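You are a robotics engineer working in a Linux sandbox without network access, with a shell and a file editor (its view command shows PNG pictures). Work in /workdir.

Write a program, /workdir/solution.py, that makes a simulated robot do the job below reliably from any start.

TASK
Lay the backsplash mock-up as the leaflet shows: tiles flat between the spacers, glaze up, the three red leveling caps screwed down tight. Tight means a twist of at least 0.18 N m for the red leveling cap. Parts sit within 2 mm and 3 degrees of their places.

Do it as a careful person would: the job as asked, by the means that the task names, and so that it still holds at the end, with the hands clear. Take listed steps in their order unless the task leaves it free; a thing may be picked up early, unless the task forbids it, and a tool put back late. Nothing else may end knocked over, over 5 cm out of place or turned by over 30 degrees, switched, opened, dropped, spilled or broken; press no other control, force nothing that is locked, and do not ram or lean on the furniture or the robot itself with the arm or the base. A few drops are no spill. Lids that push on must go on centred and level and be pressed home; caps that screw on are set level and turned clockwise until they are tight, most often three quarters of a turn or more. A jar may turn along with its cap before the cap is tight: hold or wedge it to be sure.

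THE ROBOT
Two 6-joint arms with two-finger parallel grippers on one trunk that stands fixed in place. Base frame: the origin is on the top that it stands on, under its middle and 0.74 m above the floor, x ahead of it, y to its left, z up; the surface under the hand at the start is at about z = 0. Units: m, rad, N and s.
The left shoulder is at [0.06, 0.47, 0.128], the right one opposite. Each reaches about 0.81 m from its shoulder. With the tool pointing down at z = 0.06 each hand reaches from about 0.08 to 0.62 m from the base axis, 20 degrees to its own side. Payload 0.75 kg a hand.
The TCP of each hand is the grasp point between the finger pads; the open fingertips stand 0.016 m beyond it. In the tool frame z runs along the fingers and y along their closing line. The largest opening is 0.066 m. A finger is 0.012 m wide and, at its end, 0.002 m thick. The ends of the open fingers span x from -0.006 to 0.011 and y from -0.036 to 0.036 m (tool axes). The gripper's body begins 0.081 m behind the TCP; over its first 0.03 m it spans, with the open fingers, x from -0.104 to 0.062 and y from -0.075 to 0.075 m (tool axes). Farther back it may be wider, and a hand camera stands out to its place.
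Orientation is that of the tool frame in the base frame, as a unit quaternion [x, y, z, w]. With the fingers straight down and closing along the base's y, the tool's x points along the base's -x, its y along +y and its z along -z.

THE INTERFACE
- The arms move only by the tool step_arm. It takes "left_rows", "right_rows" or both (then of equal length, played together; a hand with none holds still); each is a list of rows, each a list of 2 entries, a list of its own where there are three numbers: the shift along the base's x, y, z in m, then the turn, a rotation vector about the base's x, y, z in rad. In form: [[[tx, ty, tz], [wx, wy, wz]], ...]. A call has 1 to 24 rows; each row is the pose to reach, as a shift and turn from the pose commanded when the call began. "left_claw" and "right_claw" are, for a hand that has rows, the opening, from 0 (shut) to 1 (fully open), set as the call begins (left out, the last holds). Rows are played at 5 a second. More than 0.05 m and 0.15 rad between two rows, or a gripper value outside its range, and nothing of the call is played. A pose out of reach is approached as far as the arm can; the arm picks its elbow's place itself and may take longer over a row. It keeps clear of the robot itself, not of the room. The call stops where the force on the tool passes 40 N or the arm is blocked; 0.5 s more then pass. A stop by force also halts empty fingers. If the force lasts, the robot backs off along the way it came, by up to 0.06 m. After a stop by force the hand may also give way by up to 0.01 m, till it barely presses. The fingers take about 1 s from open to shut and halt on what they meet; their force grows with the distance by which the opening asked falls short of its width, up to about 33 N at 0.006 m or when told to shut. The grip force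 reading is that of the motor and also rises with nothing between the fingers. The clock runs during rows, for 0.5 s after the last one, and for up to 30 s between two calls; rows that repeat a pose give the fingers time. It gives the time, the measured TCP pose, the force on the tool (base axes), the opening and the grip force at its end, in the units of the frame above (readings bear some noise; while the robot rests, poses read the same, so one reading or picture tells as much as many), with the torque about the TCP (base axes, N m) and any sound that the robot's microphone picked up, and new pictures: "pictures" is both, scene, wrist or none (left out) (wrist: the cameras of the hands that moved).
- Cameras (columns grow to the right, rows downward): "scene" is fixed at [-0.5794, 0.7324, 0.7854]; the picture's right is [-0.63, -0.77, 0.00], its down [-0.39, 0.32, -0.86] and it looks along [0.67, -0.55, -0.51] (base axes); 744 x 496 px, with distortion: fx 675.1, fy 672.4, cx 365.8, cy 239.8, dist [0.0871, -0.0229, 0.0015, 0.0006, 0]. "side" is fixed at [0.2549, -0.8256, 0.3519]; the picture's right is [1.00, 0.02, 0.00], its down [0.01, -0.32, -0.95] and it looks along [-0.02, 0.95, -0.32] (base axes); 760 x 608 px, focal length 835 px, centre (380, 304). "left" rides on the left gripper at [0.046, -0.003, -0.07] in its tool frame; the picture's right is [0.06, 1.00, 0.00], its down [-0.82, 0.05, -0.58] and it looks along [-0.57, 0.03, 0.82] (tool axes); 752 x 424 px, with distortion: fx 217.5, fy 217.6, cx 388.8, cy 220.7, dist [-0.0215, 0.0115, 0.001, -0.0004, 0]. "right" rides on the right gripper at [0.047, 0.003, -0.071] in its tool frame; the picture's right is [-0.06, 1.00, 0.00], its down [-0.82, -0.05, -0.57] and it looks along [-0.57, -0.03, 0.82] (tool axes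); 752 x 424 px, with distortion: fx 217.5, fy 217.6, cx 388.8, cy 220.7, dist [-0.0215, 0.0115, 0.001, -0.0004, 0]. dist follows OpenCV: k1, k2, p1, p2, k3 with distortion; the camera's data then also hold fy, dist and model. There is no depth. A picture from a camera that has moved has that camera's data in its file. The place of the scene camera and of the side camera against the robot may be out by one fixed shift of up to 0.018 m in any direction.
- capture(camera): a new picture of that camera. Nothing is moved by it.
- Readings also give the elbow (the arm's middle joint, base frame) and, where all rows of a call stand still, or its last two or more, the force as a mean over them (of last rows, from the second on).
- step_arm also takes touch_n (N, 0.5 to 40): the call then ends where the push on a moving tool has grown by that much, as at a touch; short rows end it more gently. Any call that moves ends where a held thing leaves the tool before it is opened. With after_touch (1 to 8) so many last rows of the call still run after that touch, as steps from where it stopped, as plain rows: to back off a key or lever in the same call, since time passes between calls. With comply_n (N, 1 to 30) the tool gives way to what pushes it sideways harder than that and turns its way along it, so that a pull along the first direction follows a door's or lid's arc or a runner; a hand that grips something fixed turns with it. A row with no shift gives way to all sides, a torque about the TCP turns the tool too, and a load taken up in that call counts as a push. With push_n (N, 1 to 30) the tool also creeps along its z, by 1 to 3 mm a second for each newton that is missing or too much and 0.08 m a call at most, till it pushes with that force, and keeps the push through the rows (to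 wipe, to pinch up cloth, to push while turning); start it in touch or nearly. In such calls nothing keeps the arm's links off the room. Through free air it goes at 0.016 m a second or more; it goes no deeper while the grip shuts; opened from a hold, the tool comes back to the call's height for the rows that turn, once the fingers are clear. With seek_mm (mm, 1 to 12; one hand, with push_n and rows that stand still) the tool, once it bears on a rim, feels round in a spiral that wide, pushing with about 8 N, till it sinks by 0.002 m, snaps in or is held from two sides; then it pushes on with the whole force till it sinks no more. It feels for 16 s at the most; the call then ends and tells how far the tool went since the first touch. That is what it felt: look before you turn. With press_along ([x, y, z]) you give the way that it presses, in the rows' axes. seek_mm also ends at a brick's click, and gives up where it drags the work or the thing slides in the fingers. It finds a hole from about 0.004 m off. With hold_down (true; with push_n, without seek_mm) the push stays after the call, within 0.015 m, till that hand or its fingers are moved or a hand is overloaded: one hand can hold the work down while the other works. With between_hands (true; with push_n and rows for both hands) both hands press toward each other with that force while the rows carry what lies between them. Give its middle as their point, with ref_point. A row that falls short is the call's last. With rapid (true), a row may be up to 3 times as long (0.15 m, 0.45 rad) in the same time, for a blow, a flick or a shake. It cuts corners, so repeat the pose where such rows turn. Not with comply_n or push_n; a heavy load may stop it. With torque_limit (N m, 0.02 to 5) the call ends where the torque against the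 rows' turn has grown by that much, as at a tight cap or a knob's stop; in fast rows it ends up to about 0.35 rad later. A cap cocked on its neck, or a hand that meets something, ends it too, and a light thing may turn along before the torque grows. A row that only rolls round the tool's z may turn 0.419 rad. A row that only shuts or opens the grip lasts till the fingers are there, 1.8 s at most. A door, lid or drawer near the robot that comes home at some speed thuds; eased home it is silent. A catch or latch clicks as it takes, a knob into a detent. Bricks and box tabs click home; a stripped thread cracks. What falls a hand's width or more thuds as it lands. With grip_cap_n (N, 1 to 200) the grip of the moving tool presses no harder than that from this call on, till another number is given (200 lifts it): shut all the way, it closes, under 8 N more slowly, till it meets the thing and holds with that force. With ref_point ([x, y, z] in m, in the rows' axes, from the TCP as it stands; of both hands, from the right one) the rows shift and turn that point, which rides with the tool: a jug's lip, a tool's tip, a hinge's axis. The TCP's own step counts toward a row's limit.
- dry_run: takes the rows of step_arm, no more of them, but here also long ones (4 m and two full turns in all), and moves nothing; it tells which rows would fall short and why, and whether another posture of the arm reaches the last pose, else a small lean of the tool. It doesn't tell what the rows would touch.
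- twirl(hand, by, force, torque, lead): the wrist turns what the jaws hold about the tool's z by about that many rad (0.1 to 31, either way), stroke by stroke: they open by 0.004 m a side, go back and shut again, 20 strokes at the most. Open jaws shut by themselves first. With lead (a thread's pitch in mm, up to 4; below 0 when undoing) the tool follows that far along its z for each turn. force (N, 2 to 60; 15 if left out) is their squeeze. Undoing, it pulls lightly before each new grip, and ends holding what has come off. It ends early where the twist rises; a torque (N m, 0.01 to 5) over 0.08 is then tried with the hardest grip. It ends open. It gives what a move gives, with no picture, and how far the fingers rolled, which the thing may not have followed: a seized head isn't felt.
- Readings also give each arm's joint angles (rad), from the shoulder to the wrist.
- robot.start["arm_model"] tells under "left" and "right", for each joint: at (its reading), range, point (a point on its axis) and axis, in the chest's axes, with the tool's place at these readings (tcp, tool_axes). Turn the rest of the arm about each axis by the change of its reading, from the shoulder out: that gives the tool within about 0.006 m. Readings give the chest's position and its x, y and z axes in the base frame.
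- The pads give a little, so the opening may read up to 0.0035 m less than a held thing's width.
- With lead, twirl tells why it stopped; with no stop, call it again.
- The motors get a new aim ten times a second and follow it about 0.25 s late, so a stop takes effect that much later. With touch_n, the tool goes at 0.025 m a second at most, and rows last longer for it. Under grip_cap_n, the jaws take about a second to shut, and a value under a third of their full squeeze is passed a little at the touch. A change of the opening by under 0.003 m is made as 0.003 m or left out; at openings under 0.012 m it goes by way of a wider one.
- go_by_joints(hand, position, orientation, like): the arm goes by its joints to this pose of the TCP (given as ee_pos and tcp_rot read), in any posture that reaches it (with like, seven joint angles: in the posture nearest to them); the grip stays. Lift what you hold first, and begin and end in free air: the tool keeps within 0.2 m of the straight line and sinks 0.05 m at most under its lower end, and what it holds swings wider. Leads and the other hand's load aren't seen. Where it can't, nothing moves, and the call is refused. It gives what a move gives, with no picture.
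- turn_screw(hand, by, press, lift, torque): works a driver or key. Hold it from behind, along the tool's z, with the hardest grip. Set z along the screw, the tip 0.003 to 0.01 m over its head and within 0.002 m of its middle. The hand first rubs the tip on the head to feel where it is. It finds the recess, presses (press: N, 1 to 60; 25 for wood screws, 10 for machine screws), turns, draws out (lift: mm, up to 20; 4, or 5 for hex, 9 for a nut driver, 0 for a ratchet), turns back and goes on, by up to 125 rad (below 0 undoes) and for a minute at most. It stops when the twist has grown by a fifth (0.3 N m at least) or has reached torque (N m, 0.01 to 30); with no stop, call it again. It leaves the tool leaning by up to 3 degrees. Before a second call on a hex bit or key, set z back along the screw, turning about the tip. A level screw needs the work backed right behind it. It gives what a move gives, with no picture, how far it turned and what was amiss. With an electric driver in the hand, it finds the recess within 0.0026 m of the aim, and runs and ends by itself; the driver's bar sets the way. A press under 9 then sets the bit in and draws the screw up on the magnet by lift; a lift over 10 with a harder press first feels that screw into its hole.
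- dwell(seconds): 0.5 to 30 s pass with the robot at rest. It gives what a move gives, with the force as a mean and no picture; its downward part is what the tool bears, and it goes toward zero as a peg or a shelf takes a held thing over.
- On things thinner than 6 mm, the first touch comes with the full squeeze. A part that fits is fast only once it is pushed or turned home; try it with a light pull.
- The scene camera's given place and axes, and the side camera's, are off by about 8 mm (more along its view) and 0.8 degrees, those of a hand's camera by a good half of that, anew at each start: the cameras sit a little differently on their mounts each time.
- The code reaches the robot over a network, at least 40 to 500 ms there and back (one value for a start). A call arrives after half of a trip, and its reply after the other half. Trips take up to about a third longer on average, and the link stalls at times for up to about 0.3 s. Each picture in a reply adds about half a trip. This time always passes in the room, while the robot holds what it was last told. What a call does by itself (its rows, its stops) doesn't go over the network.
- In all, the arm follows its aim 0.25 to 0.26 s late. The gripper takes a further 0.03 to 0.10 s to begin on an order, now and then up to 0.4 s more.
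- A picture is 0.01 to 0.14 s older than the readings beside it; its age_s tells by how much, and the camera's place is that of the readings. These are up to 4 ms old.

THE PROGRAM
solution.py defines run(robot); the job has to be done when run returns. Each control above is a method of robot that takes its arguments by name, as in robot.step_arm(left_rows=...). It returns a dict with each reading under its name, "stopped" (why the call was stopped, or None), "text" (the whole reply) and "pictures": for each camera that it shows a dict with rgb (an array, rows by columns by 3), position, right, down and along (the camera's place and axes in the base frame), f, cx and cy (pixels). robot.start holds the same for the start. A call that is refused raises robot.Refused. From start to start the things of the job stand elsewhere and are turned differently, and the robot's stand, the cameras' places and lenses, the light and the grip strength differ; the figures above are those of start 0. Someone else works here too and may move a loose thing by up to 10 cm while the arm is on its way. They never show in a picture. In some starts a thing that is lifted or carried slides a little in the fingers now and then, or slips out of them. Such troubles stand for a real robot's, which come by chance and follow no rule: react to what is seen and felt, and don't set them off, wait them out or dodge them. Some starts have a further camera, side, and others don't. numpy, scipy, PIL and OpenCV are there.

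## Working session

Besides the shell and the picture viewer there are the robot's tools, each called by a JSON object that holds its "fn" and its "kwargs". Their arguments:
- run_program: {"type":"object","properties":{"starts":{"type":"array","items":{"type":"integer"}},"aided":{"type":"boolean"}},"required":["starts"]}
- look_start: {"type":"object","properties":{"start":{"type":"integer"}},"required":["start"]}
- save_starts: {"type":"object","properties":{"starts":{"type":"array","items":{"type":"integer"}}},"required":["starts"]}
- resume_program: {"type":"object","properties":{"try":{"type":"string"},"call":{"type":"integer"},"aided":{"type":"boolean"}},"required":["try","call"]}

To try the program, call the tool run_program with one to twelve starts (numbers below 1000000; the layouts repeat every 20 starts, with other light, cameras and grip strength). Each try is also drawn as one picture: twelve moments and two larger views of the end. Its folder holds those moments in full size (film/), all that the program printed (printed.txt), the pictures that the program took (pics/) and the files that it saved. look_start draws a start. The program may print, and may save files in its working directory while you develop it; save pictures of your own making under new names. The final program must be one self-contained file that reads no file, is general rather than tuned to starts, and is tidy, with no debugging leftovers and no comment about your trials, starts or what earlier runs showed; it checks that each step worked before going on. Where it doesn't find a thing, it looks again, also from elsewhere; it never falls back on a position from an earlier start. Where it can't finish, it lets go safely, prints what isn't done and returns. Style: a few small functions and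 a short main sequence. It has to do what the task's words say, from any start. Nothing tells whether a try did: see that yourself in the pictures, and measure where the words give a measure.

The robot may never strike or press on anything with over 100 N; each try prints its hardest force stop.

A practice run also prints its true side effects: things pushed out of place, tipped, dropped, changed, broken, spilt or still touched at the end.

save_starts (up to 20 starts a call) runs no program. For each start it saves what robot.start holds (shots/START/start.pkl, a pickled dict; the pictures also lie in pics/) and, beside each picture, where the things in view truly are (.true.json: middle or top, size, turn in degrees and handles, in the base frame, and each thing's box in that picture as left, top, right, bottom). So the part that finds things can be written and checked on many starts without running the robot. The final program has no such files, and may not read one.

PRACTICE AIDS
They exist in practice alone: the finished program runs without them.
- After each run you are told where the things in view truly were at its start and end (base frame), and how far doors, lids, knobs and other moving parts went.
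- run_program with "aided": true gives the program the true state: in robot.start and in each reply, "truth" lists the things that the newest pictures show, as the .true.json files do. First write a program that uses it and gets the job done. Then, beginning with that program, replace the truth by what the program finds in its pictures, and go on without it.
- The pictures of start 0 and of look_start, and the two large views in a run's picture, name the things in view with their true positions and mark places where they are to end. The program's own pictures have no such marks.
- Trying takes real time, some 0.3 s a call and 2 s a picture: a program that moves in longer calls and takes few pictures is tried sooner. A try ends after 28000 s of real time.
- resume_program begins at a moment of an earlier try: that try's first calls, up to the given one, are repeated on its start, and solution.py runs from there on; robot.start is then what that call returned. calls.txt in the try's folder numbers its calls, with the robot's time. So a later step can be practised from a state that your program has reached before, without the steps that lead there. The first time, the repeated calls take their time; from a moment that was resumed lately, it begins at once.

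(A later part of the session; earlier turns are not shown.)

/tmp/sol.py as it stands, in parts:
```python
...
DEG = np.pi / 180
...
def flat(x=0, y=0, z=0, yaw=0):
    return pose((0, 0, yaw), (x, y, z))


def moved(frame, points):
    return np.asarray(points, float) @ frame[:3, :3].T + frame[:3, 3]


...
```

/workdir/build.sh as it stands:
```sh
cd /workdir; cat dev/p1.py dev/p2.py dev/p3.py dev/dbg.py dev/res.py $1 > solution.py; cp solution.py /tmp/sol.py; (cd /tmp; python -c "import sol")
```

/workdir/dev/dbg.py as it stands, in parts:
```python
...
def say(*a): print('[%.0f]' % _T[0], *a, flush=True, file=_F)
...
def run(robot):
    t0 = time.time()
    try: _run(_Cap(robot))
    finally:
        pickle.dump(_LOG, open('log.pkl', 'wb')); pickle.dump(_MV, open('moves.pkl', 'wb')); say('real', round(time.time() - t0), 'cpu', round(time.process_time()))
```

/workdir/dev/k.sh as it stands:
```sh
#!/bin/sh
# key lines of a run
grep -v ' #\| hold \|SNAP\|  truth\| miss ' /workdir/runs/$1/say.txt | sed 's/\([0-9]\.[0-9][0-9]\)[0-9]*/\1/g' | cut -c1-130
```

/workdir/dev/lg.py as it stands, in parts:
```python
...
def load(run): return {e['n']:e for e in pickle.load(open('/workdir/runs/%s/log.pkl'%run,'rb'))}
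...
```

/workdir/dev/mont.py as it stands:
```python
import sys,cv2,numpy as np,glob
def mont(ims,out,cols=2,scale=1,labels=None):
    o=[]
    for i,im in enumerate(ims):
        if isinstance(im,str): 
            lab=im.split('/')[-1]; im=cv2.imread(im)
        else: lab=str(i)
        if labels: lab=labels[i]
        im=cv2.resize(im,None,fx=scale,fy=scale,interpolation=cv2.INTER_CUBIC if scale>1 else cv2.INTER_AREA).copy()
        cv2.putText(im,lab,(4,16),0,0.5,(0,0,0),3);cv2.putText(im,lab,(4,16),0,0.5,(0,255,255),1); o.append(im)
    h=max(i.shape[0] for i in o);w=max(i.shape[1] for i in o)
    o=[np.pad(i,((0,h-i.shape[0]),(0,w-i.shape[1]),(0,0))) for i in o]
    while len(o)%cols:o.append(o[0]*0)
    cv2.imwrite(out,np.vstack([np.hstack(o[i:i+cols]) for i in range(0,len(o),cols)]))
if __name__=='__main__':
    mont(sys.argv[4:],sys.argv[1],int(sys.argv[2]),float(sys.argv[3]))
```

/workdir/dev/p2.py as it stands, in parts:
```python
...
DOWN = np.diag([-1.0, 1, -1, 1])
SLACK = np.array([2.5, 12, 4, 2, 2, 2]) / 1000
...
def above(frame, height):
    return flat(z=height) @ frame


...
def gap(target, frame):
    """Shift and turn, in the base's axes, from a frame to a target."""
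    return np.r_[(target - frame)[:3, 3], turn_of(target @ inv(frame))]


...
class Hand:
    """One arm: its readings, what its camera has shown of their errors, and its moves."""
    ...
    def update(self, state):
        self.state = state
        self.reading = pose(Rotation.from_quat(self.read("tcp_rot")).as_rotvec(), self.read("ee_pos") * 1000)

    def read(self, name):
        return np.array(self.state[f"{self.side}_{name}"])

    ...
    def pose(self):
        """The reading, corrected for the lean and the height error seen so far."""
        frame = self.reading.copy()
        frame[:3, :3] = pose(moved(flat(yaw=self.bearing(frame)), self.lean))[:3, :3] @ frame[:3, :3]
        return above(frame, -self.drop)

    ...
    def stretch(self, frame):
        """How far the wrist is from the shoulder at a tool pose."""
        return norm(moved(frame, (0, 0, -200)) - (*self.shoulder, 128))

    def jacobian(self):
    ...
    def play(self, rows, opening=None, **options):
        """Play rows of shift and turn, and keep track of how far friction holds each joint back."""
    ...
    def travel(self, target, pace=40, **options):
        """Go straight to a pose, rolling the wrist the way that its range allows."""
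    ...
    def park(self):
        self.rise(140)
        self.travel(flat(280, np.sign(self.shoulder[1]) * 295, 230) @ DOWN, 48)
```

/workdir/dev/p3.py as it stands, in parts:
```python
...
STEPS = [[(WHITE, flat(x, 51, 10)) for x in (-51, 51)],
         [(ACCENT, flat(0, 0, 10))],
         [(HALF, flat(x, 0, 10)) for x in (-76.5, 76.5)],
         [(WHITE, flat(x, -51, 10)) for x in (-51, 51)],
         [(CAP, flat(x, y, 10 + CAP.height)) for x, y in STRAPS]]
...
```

```bash
cd /workdir/runs; /workdir/dev/k.sh 016_start1 | tr -s ' '; tr -s ' ' < 016_start1/moves.txt | awk -F'[][]' '$2>=42 && $2<=56' | cut -c1-170; /workdir/dev/k.sh 016_start4 | tr -s ' ';  tr -s ' ' < 016_start4/moves.txt | tail -22 | head -14 | cut -c1-170
```

```text
[19] ===== white tile [51.0 51.0] [612.5 551.0]
[23] pick left white tile 0.96
[47] relay [ 16.0 -64.0 15.0 0.0 0.0 0.0]
[60] lower 4.35 [ 13.2 -60.5 14.7 0.3 0.4 -0.0]
[60] TROUBLE the white tile does not get down to its place
[78] real 124 cpu 4
[43] c31 l n3 cmd [0.0 0.0 0.0 0.0 0.0 0.0] got [ 0.3 1.1 -0.4 -0.1 -0.1 0.2] lag [ 1.0 -0.6 0.1 -1.0 1.0 1.0] F [ 3.8 -2.5 0.1] st375 
[44] c32 l n2 cmd [ 1.6 -1.2 16.8 -0.3 -0.4 -0.0] got [-1.5 1.3 10.9 0.2 -0.1 0.0] lag [ 0.2 -1.0 -1.0 1.0 1.0 -1.0] F [ 0.3 -0.2 -4.9] st376 
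[47] c34 l n5 cmd [ 0.0 0.0 56.6 0.0 0.0 0.0] got [-0.5 -0.1 56.5 0.2 0.1 0.0] lag [-0.5 -1.0 -0.7 1.0 -0.6 -1.0] F [ 0.6 0.0 -4.4] st399 
[50] c35 l n11 cmd [ -85.4 -240.5 2.2 0.6 0.5 0.3] got [ -83.0 -241.5 7.4 -0.0 -0.6 0.2] lag [-1.0 -0.2 -0.7 1.0 1.0 -1.0] F [-2.4 6.3 -1.6] st532 
[51] c36 l n1 cmd [-2.7 1.7 -7.2 0.1 0.8 0.1] got [-0.8 -0.5 -3.2 -0.2 0.3 0.2] lag [-1.0 -0.4 1.0 1.0 -1.0 -1.0] F [ 1.1 -1.4 0.9] st531 
[53] c38 l n2 cmd [ -0.5 4.2 -42.4 0.1 -0.1 -0.1] got [ -2.3 3.2 -41.9 0.2 0.2 -0.1] lag [-1.0 -0.6 1.0 -1.0 -1.0 -1.0] F [ 0.5 -1.4 1.1] st516 
[55] c40 l n2 cmd [ -0.2 1.9 -22.0 0.2 0.5 -0.3] got [ -1.6 1.9 -13.3 -0.2 0.3 -0.4] lag [-1.0 0.7 1.0 -1.0 -1.0 -1.0] F [-0.6 1.1 16.1] st510 
[56] c41 l n1 cmd [ 3.2 -2.3 11.6 -1.7 -1.0 0.0] got [ 0.6 -1.1 0.2 -0.7 -0.4 -0.0] lag [-1.0 -0.8 -0.7 -1.0 1.0 -1.0] F [-0.1 -3.1 4.7] st508 
[19] ===== white tile [51.0 51.0] [593.2 525.2]
[24] pick left white tile 0.71
[42] relay [ 0.0 -64.0 15.0 0.0 0.0 0.0]
[52] lower 0.94 [ -0.2 -63.3 14.8 -0.3 -0.1 0.1]
[67] pick right white tile 2.21
[88] TROUBLE the white tile has slipped in the fingers
[110] real 158 cpu 4
[76] c53 r n2 cmd [ 2.0 -0.0 -22.2 -1.4 1.7 -0.1] got [ 0.7 1.8 -8.7 -0.1 1.1 -0.0] lag [-0.8 1.0 -1.0 0.7 0.0 -1.0] F [-3.2 -5.2 0.4] st512 
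[78] c54 r n2 cmd [ -1.2 -2.2 -14.1 -0.6 0.2 -0.0] got [ 0.5 1.0 -8.8 0.3 0.0 -0.0] lag [-0.1 1.0 1.0 -0.7 0.4 0.4] F [0.5 1.3 2.9] st510 
[79] c55 r n1 cmd [-2.2 -1.1 -3.0 -0.7 0.1 0.2] got [-0.1 -0.6 -3.9 -0.5 0.2 0.0] lag [ 1.0 0.7 1.0 -1.0 1.0 1.0] F [0.9 1.0 1.7] st510 
[81] c56 r n3 cmd [0.0 0.0 0.0 0.0 0.0 0.0] got [-0.4 -0.8 -1.4 -0.2 0.1 0.0] lag [ 0.9 0.5 0.5 -0.8 0.7 0.8] F [ 0.9 -0.2 6.3] st509 
[82] c57 r n2 cmd [ 1.2 2.8 24.6 1.2 -0.5 0.0] got [-1.2 -2.0 5.0 -0.9 0.4 -0.1] lag [ 0.7 -1.0 -1.0 -1.0 1.0 -0.1] F [-0.2 -0.1 -4.2] st512 
[84] c59 r n4 cmd [ 0.0 0.0 50.0 0.0 0.0 0.0] got [ 1.9 3.2 50.2 0.1 0.0 -0.0] lag [ 1.0 -1.0 1.0 -1.0 -1.0 0.3] F [ 0.6 0.5 -4.7] st529 
[86] c60 r n6 cmd [118.8 -54.5 -3.0 0.8 -0.1 0.0] got [118.3 -53.4 10.7 2.2 -0.7 -0.3] lag [ 1.0 1.0 1.0 -1.0 -1.0 -1.0] F [-4.5 -6.9 -2.2] st539 
[88] c61 r n2 cmd [ 3.1 -1.8 -11.4 -1.2 0.9 0.0] got [ 1.4 -0.7 -10.7 -1.1 1.1 0.4] lag [-0.0 1.0 0.8 -1.0 -1.0 1.0] F [-5.4 -6.5 -3.3] st541 
[90] c63 l n3 cmd [0.0 0.0 0.0 0.0 0.0 0.0] got [-1.5 2.2 0.8 0.1 0.1 0.0] lag [-0.0 -0.5 0.2 1.0 -1.0 0.3] F [ 1.0 -0.3 0.2] st425 66.0 
[92] c64 r n6 cmd [-118.7 54.1 13.3 -0.7 1.4 -0.4] got [-114.5 55.3 1.4 -1.7 1.6 -0.2] lag [ 1.0 -1.0 1.0 1.0 -0.4 1.0] F [ 0.7 2.6 -2.2] st535 
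[93] c65 r n2 cmd [-3.4 -1.4 11.9 1.0 -0.9 -0.2] got [-1.3 -0.9 13.9 1.0 -0.8 -0.7] lag [ 1.0 -1.0 1.0 0.3 -1.0 -1.0] F [4.2 8.0 0.5] st535 
[96] c66 r n8 cmd [ -3.3 -0.4 -73.7 -1.2 0.8 0.5] got [ -4.1 -1.6 -58.4 0.1 -0.1 0.2] lag [ 0.1 1.0 -1.0 1.0 -0.7 -1.0] F [1.1 1.1 0.8] st514 
[97] c67 r n1 cmd [ 2.4 0.8 -3.6 0.0 0.2 0.2] got [-1.0 -0.2 -6.6 -0.4 0.6 0.6] lag [-1.0 0.8 -1.0 -0.7 -0.5 1.0] F [-1.4 -2.0 0.0] st513 
[98] c68 r n1 cmd [ 2.9 2.9 13.7 1.5 -0.9 -0.3] got [ 1.7 1.7 -0.2 0.5 -0.5 -0.1] lag [-1.0 -1.0 -1.0 -0.4 1.0 1.0] F [ 2.2 5.8 -2.2] st513 
```

```bash
cd /workdir; cat > dev/fr.py <<'E'
exec(open('/workdir/dev/lg.py').read())
class R: pass
def moves(run, side):
    n=int(run.split('start')[1])%20; r=R(); r.start=pickle.load(open('/workdir/shots/%d/start.pkl'%n,'rb'))
    h=Hand(r,side); out=[]
    for m in pickle.load(open('/workdir/runs/%s/moves.pkl'%run,'rb')):
        if m['side']!=side: continue
        h.state={side+'_joint angles':m['j1']}; J=h.jacobian(); last=m['rows'][-1]
        missed=gap(pose(last[3:])@m['before'],m['after']); missed[:3]=last[:3]-(m['after']-m['before'])[:3,3]
        m['J']=J; m['dlag']=np.linalg.solve(J,missed); m['dq']=np.delete(m['j1']-m['j0'],2); m['dq2']=np.linalg.solve(J,gap(m['after'],m['before'])); m['cq']=np.linalg.solve(J,last)
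        m['tau']=J.T@np.r_[m['f']/1000,m['m']]; m['size']=norm(last[:3])+200*norm(last[3:]); out.append(m)
    return out
E
python - <<'E'
exec(open('/workdir/dev/fr.py').read())
M=moves('016_start4','right'); c=np.zeros(6)
print(M[0]['j1'], M[0]['f'], M[0]['m'])
for m in M:
    c+=m['dlag']; print(m['call'], 'dq',(m['dq']*1000).round().astype(int),'cum',c*1000,'tau',np.round(m['tau']*10,1))
E
```

```text
[ 1.2  0.5  0.0  0.8 -0.0  1.8  1.2] [-3.2 -7.4 -4.3] [ 0.1 -0.1  0.0]
2 dq [ 262  320 -516   -4  181  265] cum [ -0.7   5.3 -13.1   1.9   8.6  -0.3] tau [-0.2 11.5 21.6 -0.1 14.6 -0.2]
3 dq [  0   5 -11   0   5   0] cum [-0.6 -0.2 -2.0  1.9  3.0 -0.2] tau [-4.5 10.7 22.3 -1.2 16.2  0.1]
5 dq [ 0  0  2  0 -1  0] cum [-1.0  1.5 -5.3  2.9  7.2 -0.3] tau [ -2.0  -9.1 -16.3  -0.6 -10.7  -0.3]
8 dq [-465 -757 1005  -17 -231 -463] cum [ 0.6 -6.2 11.0 -5.6  2.8  1.4] tau [  0.2  -2.1 -15.8   0.6  -8.7   0.4]
43 dq [  482   696  -553    -5  -148 -1080] cum [  5.7  10.0 -24.3 -16.9  11.2   1.8] tau [-1.4  4.0 21.2 -0.5 14.2  0.0]
44 dq [ -5  37 -66   8  45 -17] cum [  3.2  15.5 -32.9 -14.6  19.5   5.9] tau [-0.3  4.5 19.2 -0.6 12.9 -0.2]
46 dq [ 0  1 -2 -1 -3  3] cum [  5.0 -14.3  -1.4 -15.1   0.1   3.4] tau [  3.0  -1.8 -10.1   1.0  -6.8  -0.3]
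48 dq [   0    7  133    3 -166    0] cum [  6.8   8.0  -4.1 -17.4   7.1   4.9] tau [ 1.5 -7.6 -8.8 -0.1 -2.7 -0.2]
49 dq [ 0 27  3  0  4  0] cum [  8.2   3.9 -13.2 -18.5   8.3   5.2] tau [ 1.5  3.3 15.6  0.7 10.2 -0.1]
50 dq [ 0  0 -3 -3  1  0] cum [  9.6 -19.3 -16.0 -16.8   8.9   5.3] tau [ 0.4 14.2  8.0  0.6 -0.9  0.0]
51 dq [ 0 -2 -2  1  2  2] cum [ 11.6 -22.9 -15.9 -16.3   7.8   6.4] tau [-2.8 12.1  0.7 -1.1 -4.1  0.1]
53 dq [ -5  21  -5  18  -5 -12] cum [  7.0   5.9 -17.8 -15.0   6.9   2.3] tau [ 4.5  3.7 18.1  1.1 13.8 -0.3]
54 dq [ -2  10  14   0 -30   0] cum [  8.8  10.9  -7.5 -17.8   7.7   5.0] tau [  0.6 -13.7 -10.7   0.2  -1.1  -0.3]
55 dq [ 0  7  1  0 -2  0] cum [ 13.3   7.1  -3.8 -20.3  10.2   7.4] tau [-2.0 -8.7 -7.9 -0.7 -1.8 -0.1]
56 dq [0 2 0 0 4 0] cum [ 13.1   5.4  -5.9 -19.9   9.6   7.0] tau [ -4.8 -30.1 -17.1  -1.2   0.9   0.4]
57 dq [  2  -2 -12  -2  31   1] cum [ 12.6 -27.1 -19.9 -20.4  15.2   5.3] tau [ 0.9 19.1 10.6  0.6 -1.5 -0.2]
59 dq [   0  -36 -112    0  147    0] cum [ 13.9 -40.0   2.5 -21.4   7.1   6.1] tau [-1.8 21.4 10.3 -0.4 -3.3  0.1]
60 dq [-260   21  -73    2   12 -256] cum [ 14.3 -15.1   6.7 -27.6   3.3   2.8] tau [-3.7 10.6 24.5 -2.0 14.9 -0.1]
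61 dq [ -4  26 -10   0   9 -11] cum [ 11.7 -13.2   5.8 -31.2   3.2   7.6] tau [ 1.2 17.0 28.4 -0.0 15.0 -0.3]
64 dq [248 -23  36  21  24 248] cum [ 16.9 -45.2  19.4 -27.2   4.3  15.0] tau [ 2.2  8.7 -1.8  0.3 -7.1 -0.2]
65 dq [  2 -30   2   0   5  14] cum [ 21.1 -49.9  34.0 -28.6  -6.4  10.9] tau [ -2.8  -2.4 -22.1  -0.7 -17.2  -0.2]
66 dq [   7   34  145   -2 -178    0] cum [ 18.8  -9.9  19.4 -24.3  -5.8   2.1] tau [-2.7 -3.0 -4.6 -0.7 -1.0 -0.1]
67 dq [  0  12   0   5  -3 -12] cum [ 14.6 -11.8  11.7 -27.8  -5.5   6.2] tau [2.4 3.8 9.1 0.3 6.8 0.1]
68 dq [ -2   0  -2  -3 -11   2] cum [ 13.0 -35.7   3.9 -27.2   6.8   7.9] tau [  1.1   7.8 -10.6   1.2 -11.1   0.3]
69 dq [-2  0  0  0  2  1] cum [ 14.2 -35.7  -5.4 -28.0  19.6   9.7] tau [-0.3  7.4 -1.7 -0.1 -5.7 -0.0]
70 dq [0 5 0 0 4 0] cum [ 18.8  -7.7   9.2 -26.5  -2.9   8.7] tau [-0.6 -5.4  1.4 -0.8  4.9 -0.2]
71 dq [  2   5   2  -2 -21   2] cum [ 19.4  -8.6  14.9 -25.8  -0.5   8.0] tau [-3.2 -8.3 -6.3 -1.3 -0.0 -0.1]
72 dq [ 0  0  3  3  0 -5] cum [ 18.7 -31.7  15.8 -25.8   5.5  10.4] tau [  2.2  -9.3 -28.2   0.9 -17.9   0.2]
73 dq [ 0 -2  2  0 -4  0] cum [ 18.6 -31.4  15.0 -25.1   7.9  10.1] tau [ 1.3 -1.9 -3.1  0.9 -1.0  0.2]
74 dq [  2 -29 -54  -1  96   5] cum [ 18.4 -38.1   2.5 -25.7   7.0   8.8] tau [-4.5 16.7 10.9 -1.5 -0.1 -0.4]
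75 dq [  0 -16 -64   0  81   2] cum [ 16.0 -42.5   9.0 -23.3   7.0   6.0] tau [ 2.9 14.2  8.2  1.4 -1.0 -0.0]
76 dq [ 0 -2 -4  3  5  0] cum [ 16.5 -40.8  11.1 -27.7   2.7   6.9] tau [ 3.8 14.9  5.8  1.0 -3.8 -0.1]
```

```bash
cd /workdir; python - <<'E'
exec(open('/workdir/dev/fr.py').read())
from scipy.optimize import least_squares
np.set_printoptions(precision=1)
def sim(M,S):
    lag=np.zeros(6); res=[]
    for m in M:
        J=m['J']; l=lag.copy(); prev=np.zeros(6)
        for row in m['rows']:
            q=np.linalg.solve(J,row); l=np.clip(l+q-prev,-S,S); prev=q
        ok=m['size']<60 and not m['o'] and abs(m['rows']).max()>0
        if ok: res.append((l-lag)-m['dlag'])
        lag=np.clip(lag+m['dlag'],-S,S) if m['size']<60 else np.where(abs(m['dq2'])>.02,np.sign(m['dq2'])*S,np.clip(lag+m['dlag'],-S,S))
    return np.array(res)
for run in ('016_start0','016_start1','016_start4'):
  for side in ('left','right'):
    M=moves(run,side)
    if len(sim(M,SLACK))<10: continue
    best=np.zeros(6); 
    gs=np.arange(0.5,25,.5)/1000; E=np.array([np.mean(abs(sim(M,np.full(6,g))),0) for g in gs])
    best=gs[E.argmin(0)]
    print(run,side,len(sim(M,best)),'S',best*1000,'err',E.min(0)*1000,'err now',np.mean(abs(sim(M,SLACK)),0)*1000)
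E
```

```text
016_start0 left 196 S [ 4.0 17.5  8.0  3.5  4.5  4.5] err [ 1.8  6.9 12.3  2.4  8.0  3.8] err now [ 2.0  7.9 12.9  2.6  8.1  4.1]
016_start0 right 119 S [ 2.5 15.0  6.0  3.0  5.5  3.0] err [1.7 4.2 4.8 2.4 4.3 4.1] err now [1.7 4.9 5.0 2.5 4.8 4.2]
016_start1 left 26 S [ 3.5 14.0  8.0  3.0  6.0  4.0] err [2.2 3.4 4.0 2.4 4.0 2.2] err now [2.2 3.5 6.0 2.9 5.1 2.7]
016_start4 left 15 S [ 3.0 15.0  5.5  2.5  3.5  4.0] err [2.3 2.0 2.7 2.2 3.5 3.0] err now [2.4 2.4 3.3 2.3 3.9 3.4]
016_start4 right 21 S [ 2.5 17.0  7.0  1.0  7.5  2.0] err [1.6 4.9 4.4 1.4 4.8 2.1] err now [1.6 5.2 6.2 1.7 5.3 2.1]
```

```bash
cd /workdir; python - <<'E'
exec(open('/workdir/dev/fr.py').read())
for side in ('left','right'):
    M=moves('016_start0',side); A=[];B=[]
    for a,b in zip(M,M[1:]):
        g=gap(b['before'],a['after'])
        if b['call']-a['call']==2 and norm(g)>0: A.append((a['size']>60,norm(g[:3]),len(a['rows'])))
        if b['call']-a['call']==1 and abs(b['rows']).max()==0 and not b['o']: B.append((a['size']>60,norm(gap(b['after'],b['before'])[:3])))
    A=np.array(A);B=np.array(B)
    for X,n in ((A,'look'),(B,'null')):
        for big in (0,1):
            x=X[X[:,0]==big,1]
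            if len(x): print(side,n,'big' if big else 'small',len(x),np.percentile(x,[10,50,90,100]))
E
tr -s ' ' < runs/016_start0/moves.txt | awk -F'[][]' '$2>=44 && $2<=70' | cut -c1-190
```

```text
left look small 43 [0.5 1.2 1.4 1.9]
left look big 10 [0.5 1.0 1.6 1.8]
left null small 30 [0.4 1.5 3.8 6.3]
left null big 5 [0.2 0.4 2.1 3.1]
right look small 29 [0.3 0.9 1.6 1.7]
right look big 10 [0.9 1.6 1.8 1.9]
right null small 23 [0.6 1.7 3.9 6.2]
right null big 9 [0.2 0.8 3.4 5.6]
[44] c35 l n1 cmd [ 0.5 -0.3 -7.4 0.6 0.3 -0.2] got [ -0.4 1.1 -12.6 1.1 0.6 -0.4] lag [ 1.0 0.4 -1.0 -0.1 1.0 0.1] F [-6.4 11.0 -2.7] st594 
[45] c36 l n1 cmd [ 1.6 -2.5 16.8 -1.6 -1.0 0.0] got [ 1.2 -2.0 3.1 -0.5 -0.3 0.0] lag [ 1.0 -1.0 0.8 -0.2 0.4 0.3] F [-0.6 2.8 -3.4] st595 
[46] c37 l n1 cmd [-0.2 0.6 4.2 -0.2 -0.1 0.1] got [-0.2 0.3 2.3 0.0 -0.0 0.0] lag [ 0.9 -1.0 1.0 -0.3 -1.0 0.6] F [-1.0 2.3 -3.1] st595 
[48] c39 l n1 cmd [ 1.5 2.6 -4.2 -0.4 0.3 0.9] got [ 0.8 2.5 -5.9 -0.3 0.5 0.6] lag [ 0.7 -1.0 0.6 -1.0 -0.7 1.0] F [ 7.7 -12.4 -0.2] st593 
[48] c40 l n1 cmd [-1.7 -1.1 -6.8 0.1 -0.3 -0.0] got [-0.2 -0.1 -6.5 -0.2 -0.2 0.3] lag [ 1.0 -0.4 -1.0 -1.0 1.0 0.5] F [ 8.6 -12.8 -0.2] st590 
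[49] c41 l n1 cmd [-1.6 0.1 -9.4 1.1 0.4 -0.3] got [-0.1 0.7 -0.2 0.2 -0.0 0.1] lag [ 1.0 1.0 -1.0 -1.0 1.0 -0.6] F [-0.8 2.6 -2.0] st590 
[50] c42 l n1 cmd [-0.9 -1.6 0.3 0.1 -0.1 -0.4] got [-1.6 -2.0 6.6 -0.2 -0.2 -0.3] lag [ 0.6 1.0 0.4 -1.0 -1.0 -1.0] F [-6.7 10.5 -3.3] st592 
[51] c43 l n1 cmd [ 2.4 1.9 -7.0 0.4 0.2 0.2] got [ 0.9 0.2 -2.6 0.1 -0.2 -0.1] lag [-1.0 1.0 0.5 0.6 -0.6 -1.0] F [-1.8 1.1 0.5] st591 
[52] c44 l n1 cmd [ 0.3 -0.9 -1.9 -0.1 0.2 0.0] got [ 0.1 -0.5 -3.9 0.1 0.1 -0.0] lag [-1.0 1.0 -1.0 1.0 1.0 -1.0] F [-0.2 -0.4 0.6] st591 
[54] c45 l n3 cmd [0.0 0.0 0.0 0.0 0.0 0.0] got [ 0.0 0.0 -0.3 0.0 -0.0 0.0] lag [-1.0 1.0 -1.0 1.0 1.0 -1.0] F [-2.2 3.3 0.7] st591 55.1 
[55] c46 l n2 cmd [ 0.9 -1.5 35.7 -1.2 -0.7 0.0] got [ 1.1 -1.7 34.4 -1.0 -0.5 -0.2] lag [-0.7 -0.0 1.0 -0.0 -1.0 0.8] F [-5.9 10.2 -1.6] st598 
[57] c47 l n3 cmd [0.0 0.0 0.0 0.0 0.0 0.0] got [ 0.0 -0.3 -2.5 0.2 0.1 0.1] lag [-0.9 -0.7 1.0 0.5 -1.0 -0.2] F [-2.8 6.0 -0.9] st598 
[58] c48 l n3 cmd [ -5.5 -11.6 -25.5 1.7 0.5 0.1] got [ -4.2 -9.0 -22.2 1.2 0.5 0.0] lag [ 1.0 1.0 -1.0 -1.0 1.0 1.0] F [-4.9 6.5 0.6] st602 
[59] c49 l n1 cmd [ 0.7 -1.7 6.4 -0.4 -0.4 0.1] got [ 1.9 -2.7 5.4 -0.2 -0.5 0.0] lag [ 0.9 -1.0 1.0 0.3 -1.0 0.0] F [-1.7 3.7 0.7] st606 
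[60] c50 l n2 cmd [-1.2 1.0 -8.0 -0.2 0.1 0.1] got [-1.8 -0.3 -3.7 0.4 -0.1 -0.1] lag [-1.0 -1.0 1.0 1.0 -1.0 -1.0] F [-1.4 4.2 0.1] st605 stopped in row 2 (left hand): the force on the tool
[62] c51 l n6 cmd [0.0 0.0 0.0 0.0 0.0 0.0] got [-0.1 0.1 -3.6 0.1 0.2 0.1] lag [-0.6 -0.9 -1.0 -0.4 1.0 -1.0] F [ 0.3 -2.4 5.6] st605 {'push_n': 3} 
[65] c52 l n11 cmd [0.4 8.7 0.0 0.0 0.0 0.0] got [ 0.5 9.5 0.1 -0.3 0.0 -0.2] lag [ 0.1 0.4 -1.0 -1.0 1.0 1.0] F [-5.6 11.3 -1.9] st596 {'push_n': 3} 
[68] c53 l n11 cmd [-8.3 0.4 -0.0 0.0 0.0 0.0] got [-7.2 1.6 -2.6 0.2 -0.2 0.6] lag [ 0.7 0.6 -1.0 0.9 1.0 -1.0] F [-5.4 10.4 -2.6] st591 {'push_n': 3} 
[70] c54 l n3 cmd [-0.2 0.3 27.2 0.2 0.1 0.0] got [ 0.5 -0.7 27.4 -0.0 0.0 -0.2] lag [0.8 0.4 0.4 0.9 1.0 1.0] F [-5.6 10.2 -1.6] st599 
```

```bash
cd /workdir; cat > dev/e20.py <<'E'
def job(robot):
    h = Hand(robot, 'left'); o = Hand(robot, 'right'); o.park()
    h.travel(flat(300, 40, 110) @ DOWN, 48)
    rng = np.random.default_rng(1)
    for step in ([0, 0, -20], [0, 0, -4], [0, 0, 14], [0, 0, 4], [8, 0, 0], [0, 8, 0], [-8, -8, -14], [0, 0, 20]):
        h.play([np.r_[step, 0, 0, 0]]); a = h.reading; out = []
        for i in range(6):
            h.update(robot.dwell(seconds=0.5)); out.append(gap(h.reading, a)[:3])
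        say(step, 'st%.0f' % h.stretch(h.reading), *out)
    centre = h.pose
    for hold in (0, 2, 4):
        E = []; L = []
        for i in range(30):
            target = pose(rng.normal(0, .006, 3)) @ centre; target[:3, 3] = centre[:3, 3] + rng.normal(0, 3, 3)
            step = gap(target, h.pose)
            jacobian = h.jacobian(); joints = np.linalg.lstsq(jacobian, step, rcond=None)[0]
            slack = jacobian @ (np.sign(joints) * SLACK - h.lag)
            h.play([slack + step] * (1 + hold)); a = h.pose
            h.play(np.zeros((2, 6))); E.append(gap(target, h.pose)[:3]); L.append(gap(h.pose, a)[:3])
        say('hold', hold, 'rms err', np.sqrt(np.mean(np.square(E), 0)), 'late', np.sqrt(np.mean(np.square(L), 0)))
_run = job
E
sh build.sh dev/e20.py; cat dev/tplan.py | head -30
```

```text
import sys,os,pickle,json,time; sys.path.insert(0,'/tmp'); os.chdir('/tmp')
from sol import *
class Rb: pass
for s in range(20):
    r=Rb();r.start=pickle.load(open(f'/workdir/shots/{s}/start.pkl','rb'));r.start['text']=''
    hands=[Hand(r,'left'),Hand(r,'right')]
    tb=[t for t in json.load(open(f'/workdir/shots/{s}/pics/000_right.true.json'))['things'] if 'backer' in t['name']][0]
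    for h in hands: h.board=flat(*np.array(tb['centre'][:2])*1000,30,tb['yaw']*DEG)@flat(0,4.75)
    laid=[];o=f"{s} {tb['yaw']:.0f}:";t0=time.time()
    for step in STEPS:
        src=hands[step[0][0].length<=48];oth=hands[step[0][0].length>48]
        for kind,slot in sorted(step,key=lambda it:-effort(src,*it)):
            if effort(src,kind,slot)>=100:
                try:
                    sp=relay_spot(hands,kind,laid);o+=' %s(%d,%d,%d,%d|%d)'%(kind.name[:7][-1],*sp[:3,3],yaw_of(sp)/DEG,effort(oth,kind,slot))
                except Trouble: o+=' NONE'
            else: o+=' .'
            laid.append((kind,slot))
    print(o,'%.1f'%(time.time()-t0))
```

{"fn": "run_program", "kwargs": {"starts": [0,4], "aided": true}}

```text
start 0: the program ran to its end; ended at 286 s after 238 calls; force stops 0; side effects: none; picture: runs/017_start0/film.png
truly, at the start (base frame, m): tile backer board middle [0.29, 0.007, 0.032], turned -94.0 degrees; white field tile middle [0.226, 0.373, 0.021], turned -92.0 degrees; white field tile middle [0.222, 0.241, 0.021], turned -92.0 degrees; white field tile middle [0.303, 0.238, 0.021], turned -92.0 degrees; white field tile middle [0.39, 0.367, 0.021], turned -92.0 degrees; green accent tile middle [0.308, 0.37, 0.021], turned -92.0 degrees; green half tile middle [0.337, -0.251, 0.021], turned 140.0 degrees; green half tile middle [0.341, -0.326, 0.021], turned -96.0 degrees; red leveling cap middle [0.269, -0.203, 0.026], turned -96.0 degrees; red leveling cap middle [0.261, -0.274, 0.026], turned -96.0 degrees; red leveling cap middle [0.253, -0.346, 0.026], turned -96.0 degrees; black accent tile middle [0.385, 0.235, 0.021], turned -92.0 degrees; small tile carrier middle [0.306, -0.279, 0.008],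 turned -96.0 degrees; wide tile carrier middle [0.306, 0.304, 0.008], turned -92.0 degrees; tile leaflet middle [0.56, -0.038, 0.133], turned -86.0 degrees; orange crew t-shirt middle [0.507, -0.418, 0.044], its own corners (two of the hem, then the upper outer ends) [[0.413, -0.425, 0.003], [0.517, -0.399, 0.002], [0.426, -0.546, 0.012], [0.438, -0.358, 0.001]], the middle of its top edge [0.617, -0.449, 0.005], 12% lying open
truly, at the end (base frame, m): tile backer board middle [0.29, 0.007, 0.032], turned -94.0 degrees; white field tile middle [0.226, 0.373, 0.021], turned -92.0 degrees; white field tile middle [0.222, 0.241, 0.021], turned -92.0 degrees; white field tile middle [0.303, 0.238, 0.021], turned -92.0 degrees; white field tile middle [0.39, 0.367, 0.021], turned -92.0 degrees; green accent tile middle [0.308, 0.37, 0.021], turned -92.0 degrees; green half tile middle [0.337, -0.251, 0.021], turned 140.0 degrees; green half tile middle [0.341, -0.326, 0.021], turned -96.0 degrees; red leveling cap middle [0.269, -0.203, 0.026], turned -96.0 degrees; red leveling cap middle [0.261, -0.274, 0.026], turned -96.0 degrees; red leveling cap middle [0.253, -0.346, 0.026], turned -96.0 degrees; black accent tile middle [0.385, 0.235, 0.021], turned -92.0 degrees; small tile carrier middle [0.306, -0.279, 0.008], turned -96.0 degrees; tile leaflet middle [0.56, -0.038, 0.133], turned -86.0 degrees; wide tile carrier middle [0.306, 0.304, 0.008], turned -92.0 degrees; orange crew t-shirt middle [0.507, -0.418, 0.044], its own corners (two of the hem, then the upper outer ends) [[0.413, -0.425, 0.003], [0.517, -0.399, 0.002], [0.426, -0.546, 0.012], [0.438, -0.358, 0.001]], the middle of its top edge [0.617, -0.449, 0.005], 12% lying open

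start 4: the program ran to its end; ended at 327 s after 238 calls; force stops 0; side effects: none; picture: runs/017_start4/film.png
truly, at the start (base frame, m): tile backer board middle [0.31, 0.003, 0.032], turned -89.0 degrees; white field tile middle [0.274, 0.369, 0.021], turned -88.0 degrees; white field tile middle [0.277, 0.237, 0.021], turned -88.0 degrees; white field tile middle [0.359, 0.239, 0.021], turned -88.0 degrees; white field tile middle [0.437, 0.373, 0.021], turned -88.0 degrees; green accent tile middle [0.355, 0.371, 0.021], turned -88.0 degrees; green half tile middle [0.4, -0.236, 0.021], turned -113.0 degrees; green half tile middle [0.38, -0.323, 0.021], turned -90.0 degrees; red leveling cap middle [0.277, -0.212, 0.026], turned -153.0 degrees; red leveling cap middle [0.302, -0.292, 0.026], turned -47.0 degrees; red leveling cap middle [0.295, -0.352, 0.026], turned -90.0 degrees; black accent tile middle [0.441, 0.241, 0.021], turned -88.0 degrees; small tile carrier middle [0.34, -0.28, 0.008], turned -90.0 degrees; wide tile carrier middle [0.357, 0.305, 0.008], turned -88.0 degrees; tile leaflet middle [0.601, 0.049, 0.133], turned -91.0 degrees; orange crew t-shirt middle [0.557, -0.418, 0.044], its own corners (two of the hem, then the upper outer ends) [[0.463, -0.425, 0.003], [0.567, -0.399, 0.002], [0.476, -0.546, 0.012], [0.488, -0.358, 0.001]], the middle of its top edge [0.667, -0.449, 0.005], 12% lying open
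truly, at the end (base frame, m): tile backer board middle [0.31, 0.003, 0.032], turned -89.0 degrees; white field tile middle [0.274, 0.369, 0.021], turned -88.0 degrees; white field tile middle [0.277, 0.237, 0.021], turned -88.0 degrees; white field tile middle [0.359, 0.239, 0.021], turned -88.0 degrees; white field tile middle [0.437, 0.373, 0.021], turned -88.0 degrees; green accent tile middle [0.355, 0.371, 0.021], turned -88.0 degrees; green half tile middle [0.4, -0.236, 0.021], turned -113.0 degrees; green half tile middle [0.38, -0.323, 0.021], turned -90.0 degrees; red leveling cap middle [0.277, -0.212, 0.026], turned -153.0 degrees; red leveling cap middle [0.302, -0.292, 0.026], turned -47.0 degrees; red leveling cap middle [0.295, -0.352, 0.026], turned -90.0 degrees; small tile carrier middle [0.34, -0.28, 0.008], turned -90.0 degrees; black accent tile middle [0.441, 0.241, 0.021], turned -88.0 degrees; wide tile carrier middle [0.357, 0.305, 0.008], turned -88.0 degrees; tile leaflet middle [0.601, 0.049, 0.133], turned -91.0 degrees; orange crew t-shirt middle [0.557, -0.418, 0.044], its own corners (two of the hem, then the upper outer ends) [[0.463, -0.425, 0.003], [0.567, -0.399, 0.002], [0.476, -0.546, 0.012], [0.488, -0.358, 0.001]], the middle of its top edge [0.667, -0.449, 0.005], 12% lying open
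```

```bash
cd /workdir; tr -s ' ' < runs/017_start0/say.txt; tr -s ' ' < runs/017_start4/say.txt; cat > dev/tplan2.py <<'E'
exec(open('/workdir/dev/lg.py').read())
import json
class Rb: pass
for s in range(20):
    r=Rb();r.start=pickle.load(open(f'/workdir/shots/{s}/start.pkl','rb'));r.start['text']=''
    hands=[Hand(r,'left'),Hand(r,'right')]
    tb=[t for t in json.load(open(f'/workdir/shots/{s}/pics/000_right.true.json'))['things'] if 'backer' in t['name']][0]
    for h in hands: h.board=flat(*np.array(tb['centre'][:2])*1000,30,tb['yaw']*DEG)@flat(0,4.75)
    o=f"{s:2d} {tb['centre'][0]*1000:.0f} {tb['centre'][1]*1000:3.0f} {tb['yaw']:4.0f}:"
    for step in STEPS:
        src=hands[step[0][0].length<=48];oth=hands[step[0][0].length>48]
        for kind,slot in step:
            e=[h.stretch(above(h.board@slot@flat(0,0,9)@DOWN,10)) for h in (src,oth)]
            o+=' %3d'%e[0]+('/%3d'%e[1] if e[0]>560 else '    ')
    print(o)
E
python dev/tplan2.py
```

```text
[11] [0, 0, -20] st517 [ 0.0 0.0 -0.5] [-0.1 0.1 -0.8] [-0.3 0.0 -1.4] [-0.4 0.1 -1.7] [-0.6 0.3 -1.8] [-0.7 0.4 -2.1]
[19] [0, 0, -4] st515 [-0.1 0.1 -0.4] [-0.1 0.3 -0.9] [-0.1 0.4 -1.3] [-0.2 0.2 -1.3] [-0.2 0.2 -1.5] [-0.2 0.2 -1.7]
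[28] [0, 0, 14] st519 [ 0.0 -0.1 0.5] [ 0.2 -0.3 0.4] [ 0.2 -0.5 0.7] [ 0.3 -0.6 0.9] [ 0.2 -0.8 1.4] [ 0.2 -0.9 1.6]
[36] [0, 0, 4] st520 [ 0.2 -0.4 0.7] [ 0.3 -0.6 1.0] [ 0.3 -0.9 1.0] [ 0.3 -1.1 1.3] [ 0.4 -1.2 1.5] [ 0.3 -1.1 1.9]
[44] [8, 0, 0] st524 [ 0.2 -0.3 0.1] [ 0.3 -0.4 0.1] [ 0.4 -0.5 0.2] [ 0.5 -0.5 0.2] [ 0.5 -0.5 0.1] [ 0.6 -0.7 -0.1]
[52] [0, 8, 0] st518 [ 0.0 0.4 -0.5] [ 0.0 0.5 -0.4] [0.1 0.8 0.0] [0.1 0.9 0.1] [0.1 1.0 0.3] [0.1 1.1 0.4]
[60] [-8, -8, -14] st516 [-0.1 0.1 -0.3] [ 0.0 0.2 -0.3] [-0.1 0.3 -0.6] [-0.2 0.4 -0.8] [ 0.0 0.5 -1.2] [-0.1 0.5 -1.4]
[68] [0, 0, 20] st521 [0.0 0.2 0.5] [0.1 0.0 0.9] [ 0.2 -0.1 1.3] [ 0.2 -0.2 1.7] [ 0.4 -0.2 2.3] [ 0.4 -0.3 2.6]
[129] hold 0 rms err [0.9 1.4 1.4] late [0.2 0.3 0.5]
[202] hold 2 rms err [1.0 1.3 1.7] late [0.1 0.1 0.2]
[286] hold 4 rms err [0.8 1.0 1.4] late [0.1 0.1 0.1]
[286] real 257 cpu 1
[13] [0, 0, -20] st517 [ 0.1 0.0 -1.0] [ 0.0 0.2 -1.4] [ 0.0 0.4 -1.6] [-0.1 0.5 -2.0] [-0.2 0.4 -2.4] [-0.3 0.4 -2.6]
[22] [0, 0, -4] st516 [ 0.0 0.1 -0.4] [-0.4 -0.3 -0.8] [-0.5 -0.2 -1.1] [-0.3 0.1 -1.4] [-0.4 0.2 -1.7] [-0.5 0.3 -2.0]
[31] [0, 0, 14] st519 [0.1 0.0 0.4] [ 0.0 -0.1 0.8] [ 0.1 -0.2 1.1] [ 0.4 -0.1 1.5] [ 0.5 -0.2 1.7] [ 0.5 -0.3 1.9]
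[40] [0, 0, 4] st520 [ 0.1 -0.2 0.4] [ 0.2 -0.5 0.8] [ 0.3 -0.7 1.1] [ 0.5 -0.8 1.8] [ 0.5 -0.9 2.1] [ 0.4 -1.1 2.2]
[50] [8, 0, 0] st524 [ 0.2 -0.2 0.0] [ 0.3 -0.3 0.1] [ 0.4 -0.4 0.1] [ 0.5 -0.5 0.1] [ 0.8 -0.5 0.2] [ 0.9 -0.5 0.2]
[59] [0, 8, 0] st519 [-0.2 0.5 -0.3] [-0.3 0.6 -0.2] [-0.3 0.6 0.0] [-0.3 0.7 0.2] [-0.3 0.8 0.3] [-0.2 0.9 0.6]
[68] [-8, -8, -14] st517 [-0.1 0.0 -0.3] [ 0.1 0.1 -0.6] [ 0.1 0.1 -0.8] [ 0.0 0.2 -1.0] [ 0.0 0.4 -1.0] [ 0.0 0.4 -1.2]
[78] [0, 0, 20] st522 [ 0.2 -0.1 0.6] [ 0.3 -0.2 1.1] [ 0.4 -0.6 1.7] [ 0.4 -0.8 2.1] [ 0.4 -0.6 2.3] [ 0.4 -0.7 2.7]
[149] hold 0 rms err [1.0 1.2 1.7] late [0.2 0.3 0.5]
[232] hold 2 rms err [0.7 0.8 1.6] late [0.1 0.1 0.3]
[327] hold 4 rms err [0.9 0.9 1.4] late [0.1 0.1 0.2]
[327] real 287 cpu 1
 0 290   7  -94: 523     603/524 535     616/473 479     468     557     565/557 593/490 502    
 1 329  11  -93: 541     619/550 550     636/490 503     482     568/502 588/573 611/505 522    
 2 317  -5  176: 628/523 579/478 559     578/602 516     548     491     530     595/576 556    
 3 352   3  -83: 548     634/571 568/574 633/502 518     502     595/504 598/587 607/522 529    
 4 310   3  -89: 531     615/538 547     619/483 489     481     572/486 574/568 594/502 507    
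 5 295  -5  169: 619/502 563/473 549     558     517     544     480     518     580/571 554    
 6 324 -10  -91: 552     633/534 565/548 614/502 485     498     587/481 569/586 589/519 503    
 7 298  -8  173: 622/506 572/469 553     562/597 510     543     485     518     581/571 549    
 8 311   4 -168: 612/547 586/479 549     599/575 504     519     489     539     608/551 547    
 9 325  18  -90: 529     610/557 542     639/480 509     475     563/505 593/564 614/497 526    
10 334   6    2: 483     535     550     533     611/590 574/500 618/556 598/538 531     584/605
11 292  17  -92: 513     595/536 527     625/465 490     461     550     576/549 602/483 511    
12 331  -9  173: 639/525 584/482 569/546 580/616 521     563/612 500     533     598/589 560/530
13 304  23  177: 598/539 550     529     595/572 536     518     462     547     612/546 575/494
14 324  34    3: 456     507     522     554     629/561 546     589/574 617/510 551     602/576
15 335   5  -93: 549     627/549 558     633/498 501     490     576/500 586/581 608/513 520    
16 318  18   -2: 465     521     532     543     607/575 553     601/552 602/521 538     581/589
17 290 -46  -19: 506     579/562 576/504 498     521     583/449 646/467 537     484     500    
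18 314 -16  179: 635/517 592/466 567/532 571/607 501     552     501     520     587/580 542    
19 320 -43  -85: 568/588 657/514 591/519 580/523 462     527     622/450 543     555     475    
```

```bash
cd /workdir; python - <<'E'
exec(open('/workdir/dev/fr.py').read())
run='016_start0'; side='left'
M=moves(run,side)
r=R(); r.start=pickle.load(open('/workdir/shots/0/start.pkl','rb')); mo=r.start['arm_model'][side]
print(mo)
def fk(q):
    frame=np.eye(4)
    for axis, point, zero, angle in zip(mo['axis'],mo['point'],mo['at'],q):
        if any(axis):
            point=np.array(point)*1000; frame=frame@pose(np.multiply(axis,angle-zero),point)@pose(shift=-point)
    return moved(frame,np.array(mo['tcp'])*1000)+(0,0,128)
E=np.array([fk(m['j1'])-m['after'][:3,3] for m in M]); print('fk err',E.mean(0),E.std(0),abs(E).max(0))
for m in M:
    if 33<=m['call']<=50: print(m['call'],'q',np.round(m['j1'][[1,3,5]]*1000),'cq',m['cq'][[1,2,4]]*1000,'dq',m['dq'][[1,2,4]]*1000,'dq2',m['dq2'][[1,2,4]]*1000,'lag0',m['lag0'][[1,2,4]]*1000)
E
```

```text
{'at': [0.91368, 0.3194, 0.0, 1.16082, 0.00035, 1.67848, 0.90722], 'range': [[-3.05433, 3.05433], [-1.81514, 1.22173], [0.0, 0.0], [0.03491, 3.10669], [-3.05433, 3.05433], [-1.8326, 2.19911], [-3.05433, 3.05433]], 'point': [[0.06, 0.47, -0.048], [0.06, 0.47, 0.0], [0.06, 0.47, 0.0], [0.1521, 0.3506, 0.2662], [0.2737, 0.1929, 0.2842], [0.3346, 0.1141, 0.2933], [0.3334, 0.1155, 0.1885]], 'axis': [[0.0, 0.0, -1.0], [0.7918, 0.6108, 0.0], [0.0, 0.0, 0.0], [0.7918, 0.6108, 0.0], [-0.6083, 0.7886, -0.0904], [0.7918, 0.6108, -0.0004], [0.0107, -0.0133, 0.9999]], 'slides': [False, False, False, False, False, False, False], 'tcp': [0.3325, 0.1167, 0.0936], 'tool_axes': [[-0.9999, 0.0057, 0.01], [0.0058, 0.9999, 0.0133], [-0.01, 0.0133, -0.9999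]]}
fk err [-0.1 -0.0  0.0] [0.3 0.2 0.3] [0.8 0.7 0.9]
34 q [ 923.0  600.0 1635.0] cq [ 37.1  62.7 -67.7] dq [ 19.0  78.0 -75.0] dq2 [ 21.1  76.5 -72.6] lag0 [-8.1 -1.9  2.0]
35 q [ 951.0  590.0 1642.0] cq [ 22.3 -18.1   7.4] dq [ 28.0 -10.0   7.0] dq2 [25.9 -7.4  4.4] lag0 [ 7.9 -4.0  2.0]
36 q [ 951.0  579.0 1642.0] cq [-23.9 -10.6   2.6] dq [  0.0 -11.0   0.0] dq2 [  3.7 -17.7   3.8] lag0 [ 4.3 -4.0  2.0]
37 q [ 951.0  571.0 1651.0] cq [-11.8   8.7  -1.5] dq [ 0.0 -8.0  9.0] dq2 [-2.2 -3.4  5.6] lag0 [-12.0   3.1   0.8]
39 q [ 941.0  607.0 1623.0] cq [-19.7  52.3 -36.4] dq [-10.0  36.0 -28.0] dq2 [-17.5  53.7 -37.0] lag0 [-12.0   4.0  -2.0]
40 q [ 930.0  649.0 1585.0] cq [ -1.4  25.2 -25.6] dq [-11.0  42.0 -38.0] dq2 [ -8.7  38.3 -35.6] lag0 [-12.0   2.5  -1.3]
41 q [ 929.0  653.0 1585.0] cq [ 24.3 -15.2  11.2] dq [-1.0  4.0  0.0] dq2 [-1.4  3.2  0.4] lag0 [-4.7 -4.0  2.0]
42 q [ 929.0  630.0 1604.0] cq [  9.6 -19.6  11.4] dq [  0.0 -23.0  19.0] dq2 [  1.6 -25.2  19.6] lag0 [12.0 -4.0  2.0]
43 q [ 930.0  635.0 1595.0] cq [ 8.1  7.7 -8.2] dq [ 1.0  5.0 -9.0] dq2 [ 0.6  7.4 -9.0] lag0 [12.0  1.6 -2.0]
44 q [ 935.0  641.0 1588.0] cq [ 7.3 -7.6  0.5] dq [ 5.0  6.0 -7.0] dq2 [ 6.8  0.1 -4.9] lag0 [12.0  2.0 -1.2]
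45 q [ 935.0  641.0 1588.0] cq [-0.0  0.0  0.0] dq [0.0 0.0 0.0] dq2 [ 0.0  1.0 -1.0] lag0 [12.0 -4.0  2.0]
46 q [ 935.0  525.0 1684.0] cq [   8.9 -137.0  104.0] dq [   0.0 -116.0   96.0] dq2 [  21.1 -156.1  116.0] lag0 [12.0 -4.0  2.0]
47 q [ 942.0  522.0 1684.0] cq [-0.0  0.0  0.0] dq [ 7.0 -3.0  0.0] dq2 [ 8.6 -8.2  3.9] lag0 [-0.2  4.0 -2.0]
48 q [1040.0  403.0 1728.0] cq [ 159.0 -227.4   98.1] dq [  98.0 -119.0   44.0] dq2 [ 116.7 -155.1   60.7] lag0 [-8.8  4.0 -2.0]
49 q [1105.0  260.0 1801.0] cq [  74.2 -170.6   87.6] dq [  65.0 -143.0   73.0] dq2 [ 153.2 -325.8  165.5] lag0 [12.0 -4.0  2.0]
50 q [1105.0  271.0 1794.0] cq [-144.2  316.1 -173.6] dq [ 0.0 11.0 -7.0] dq2 [-13.0  38.6 -20.4] lag0 [-12.0   4.0  -2.0]
```

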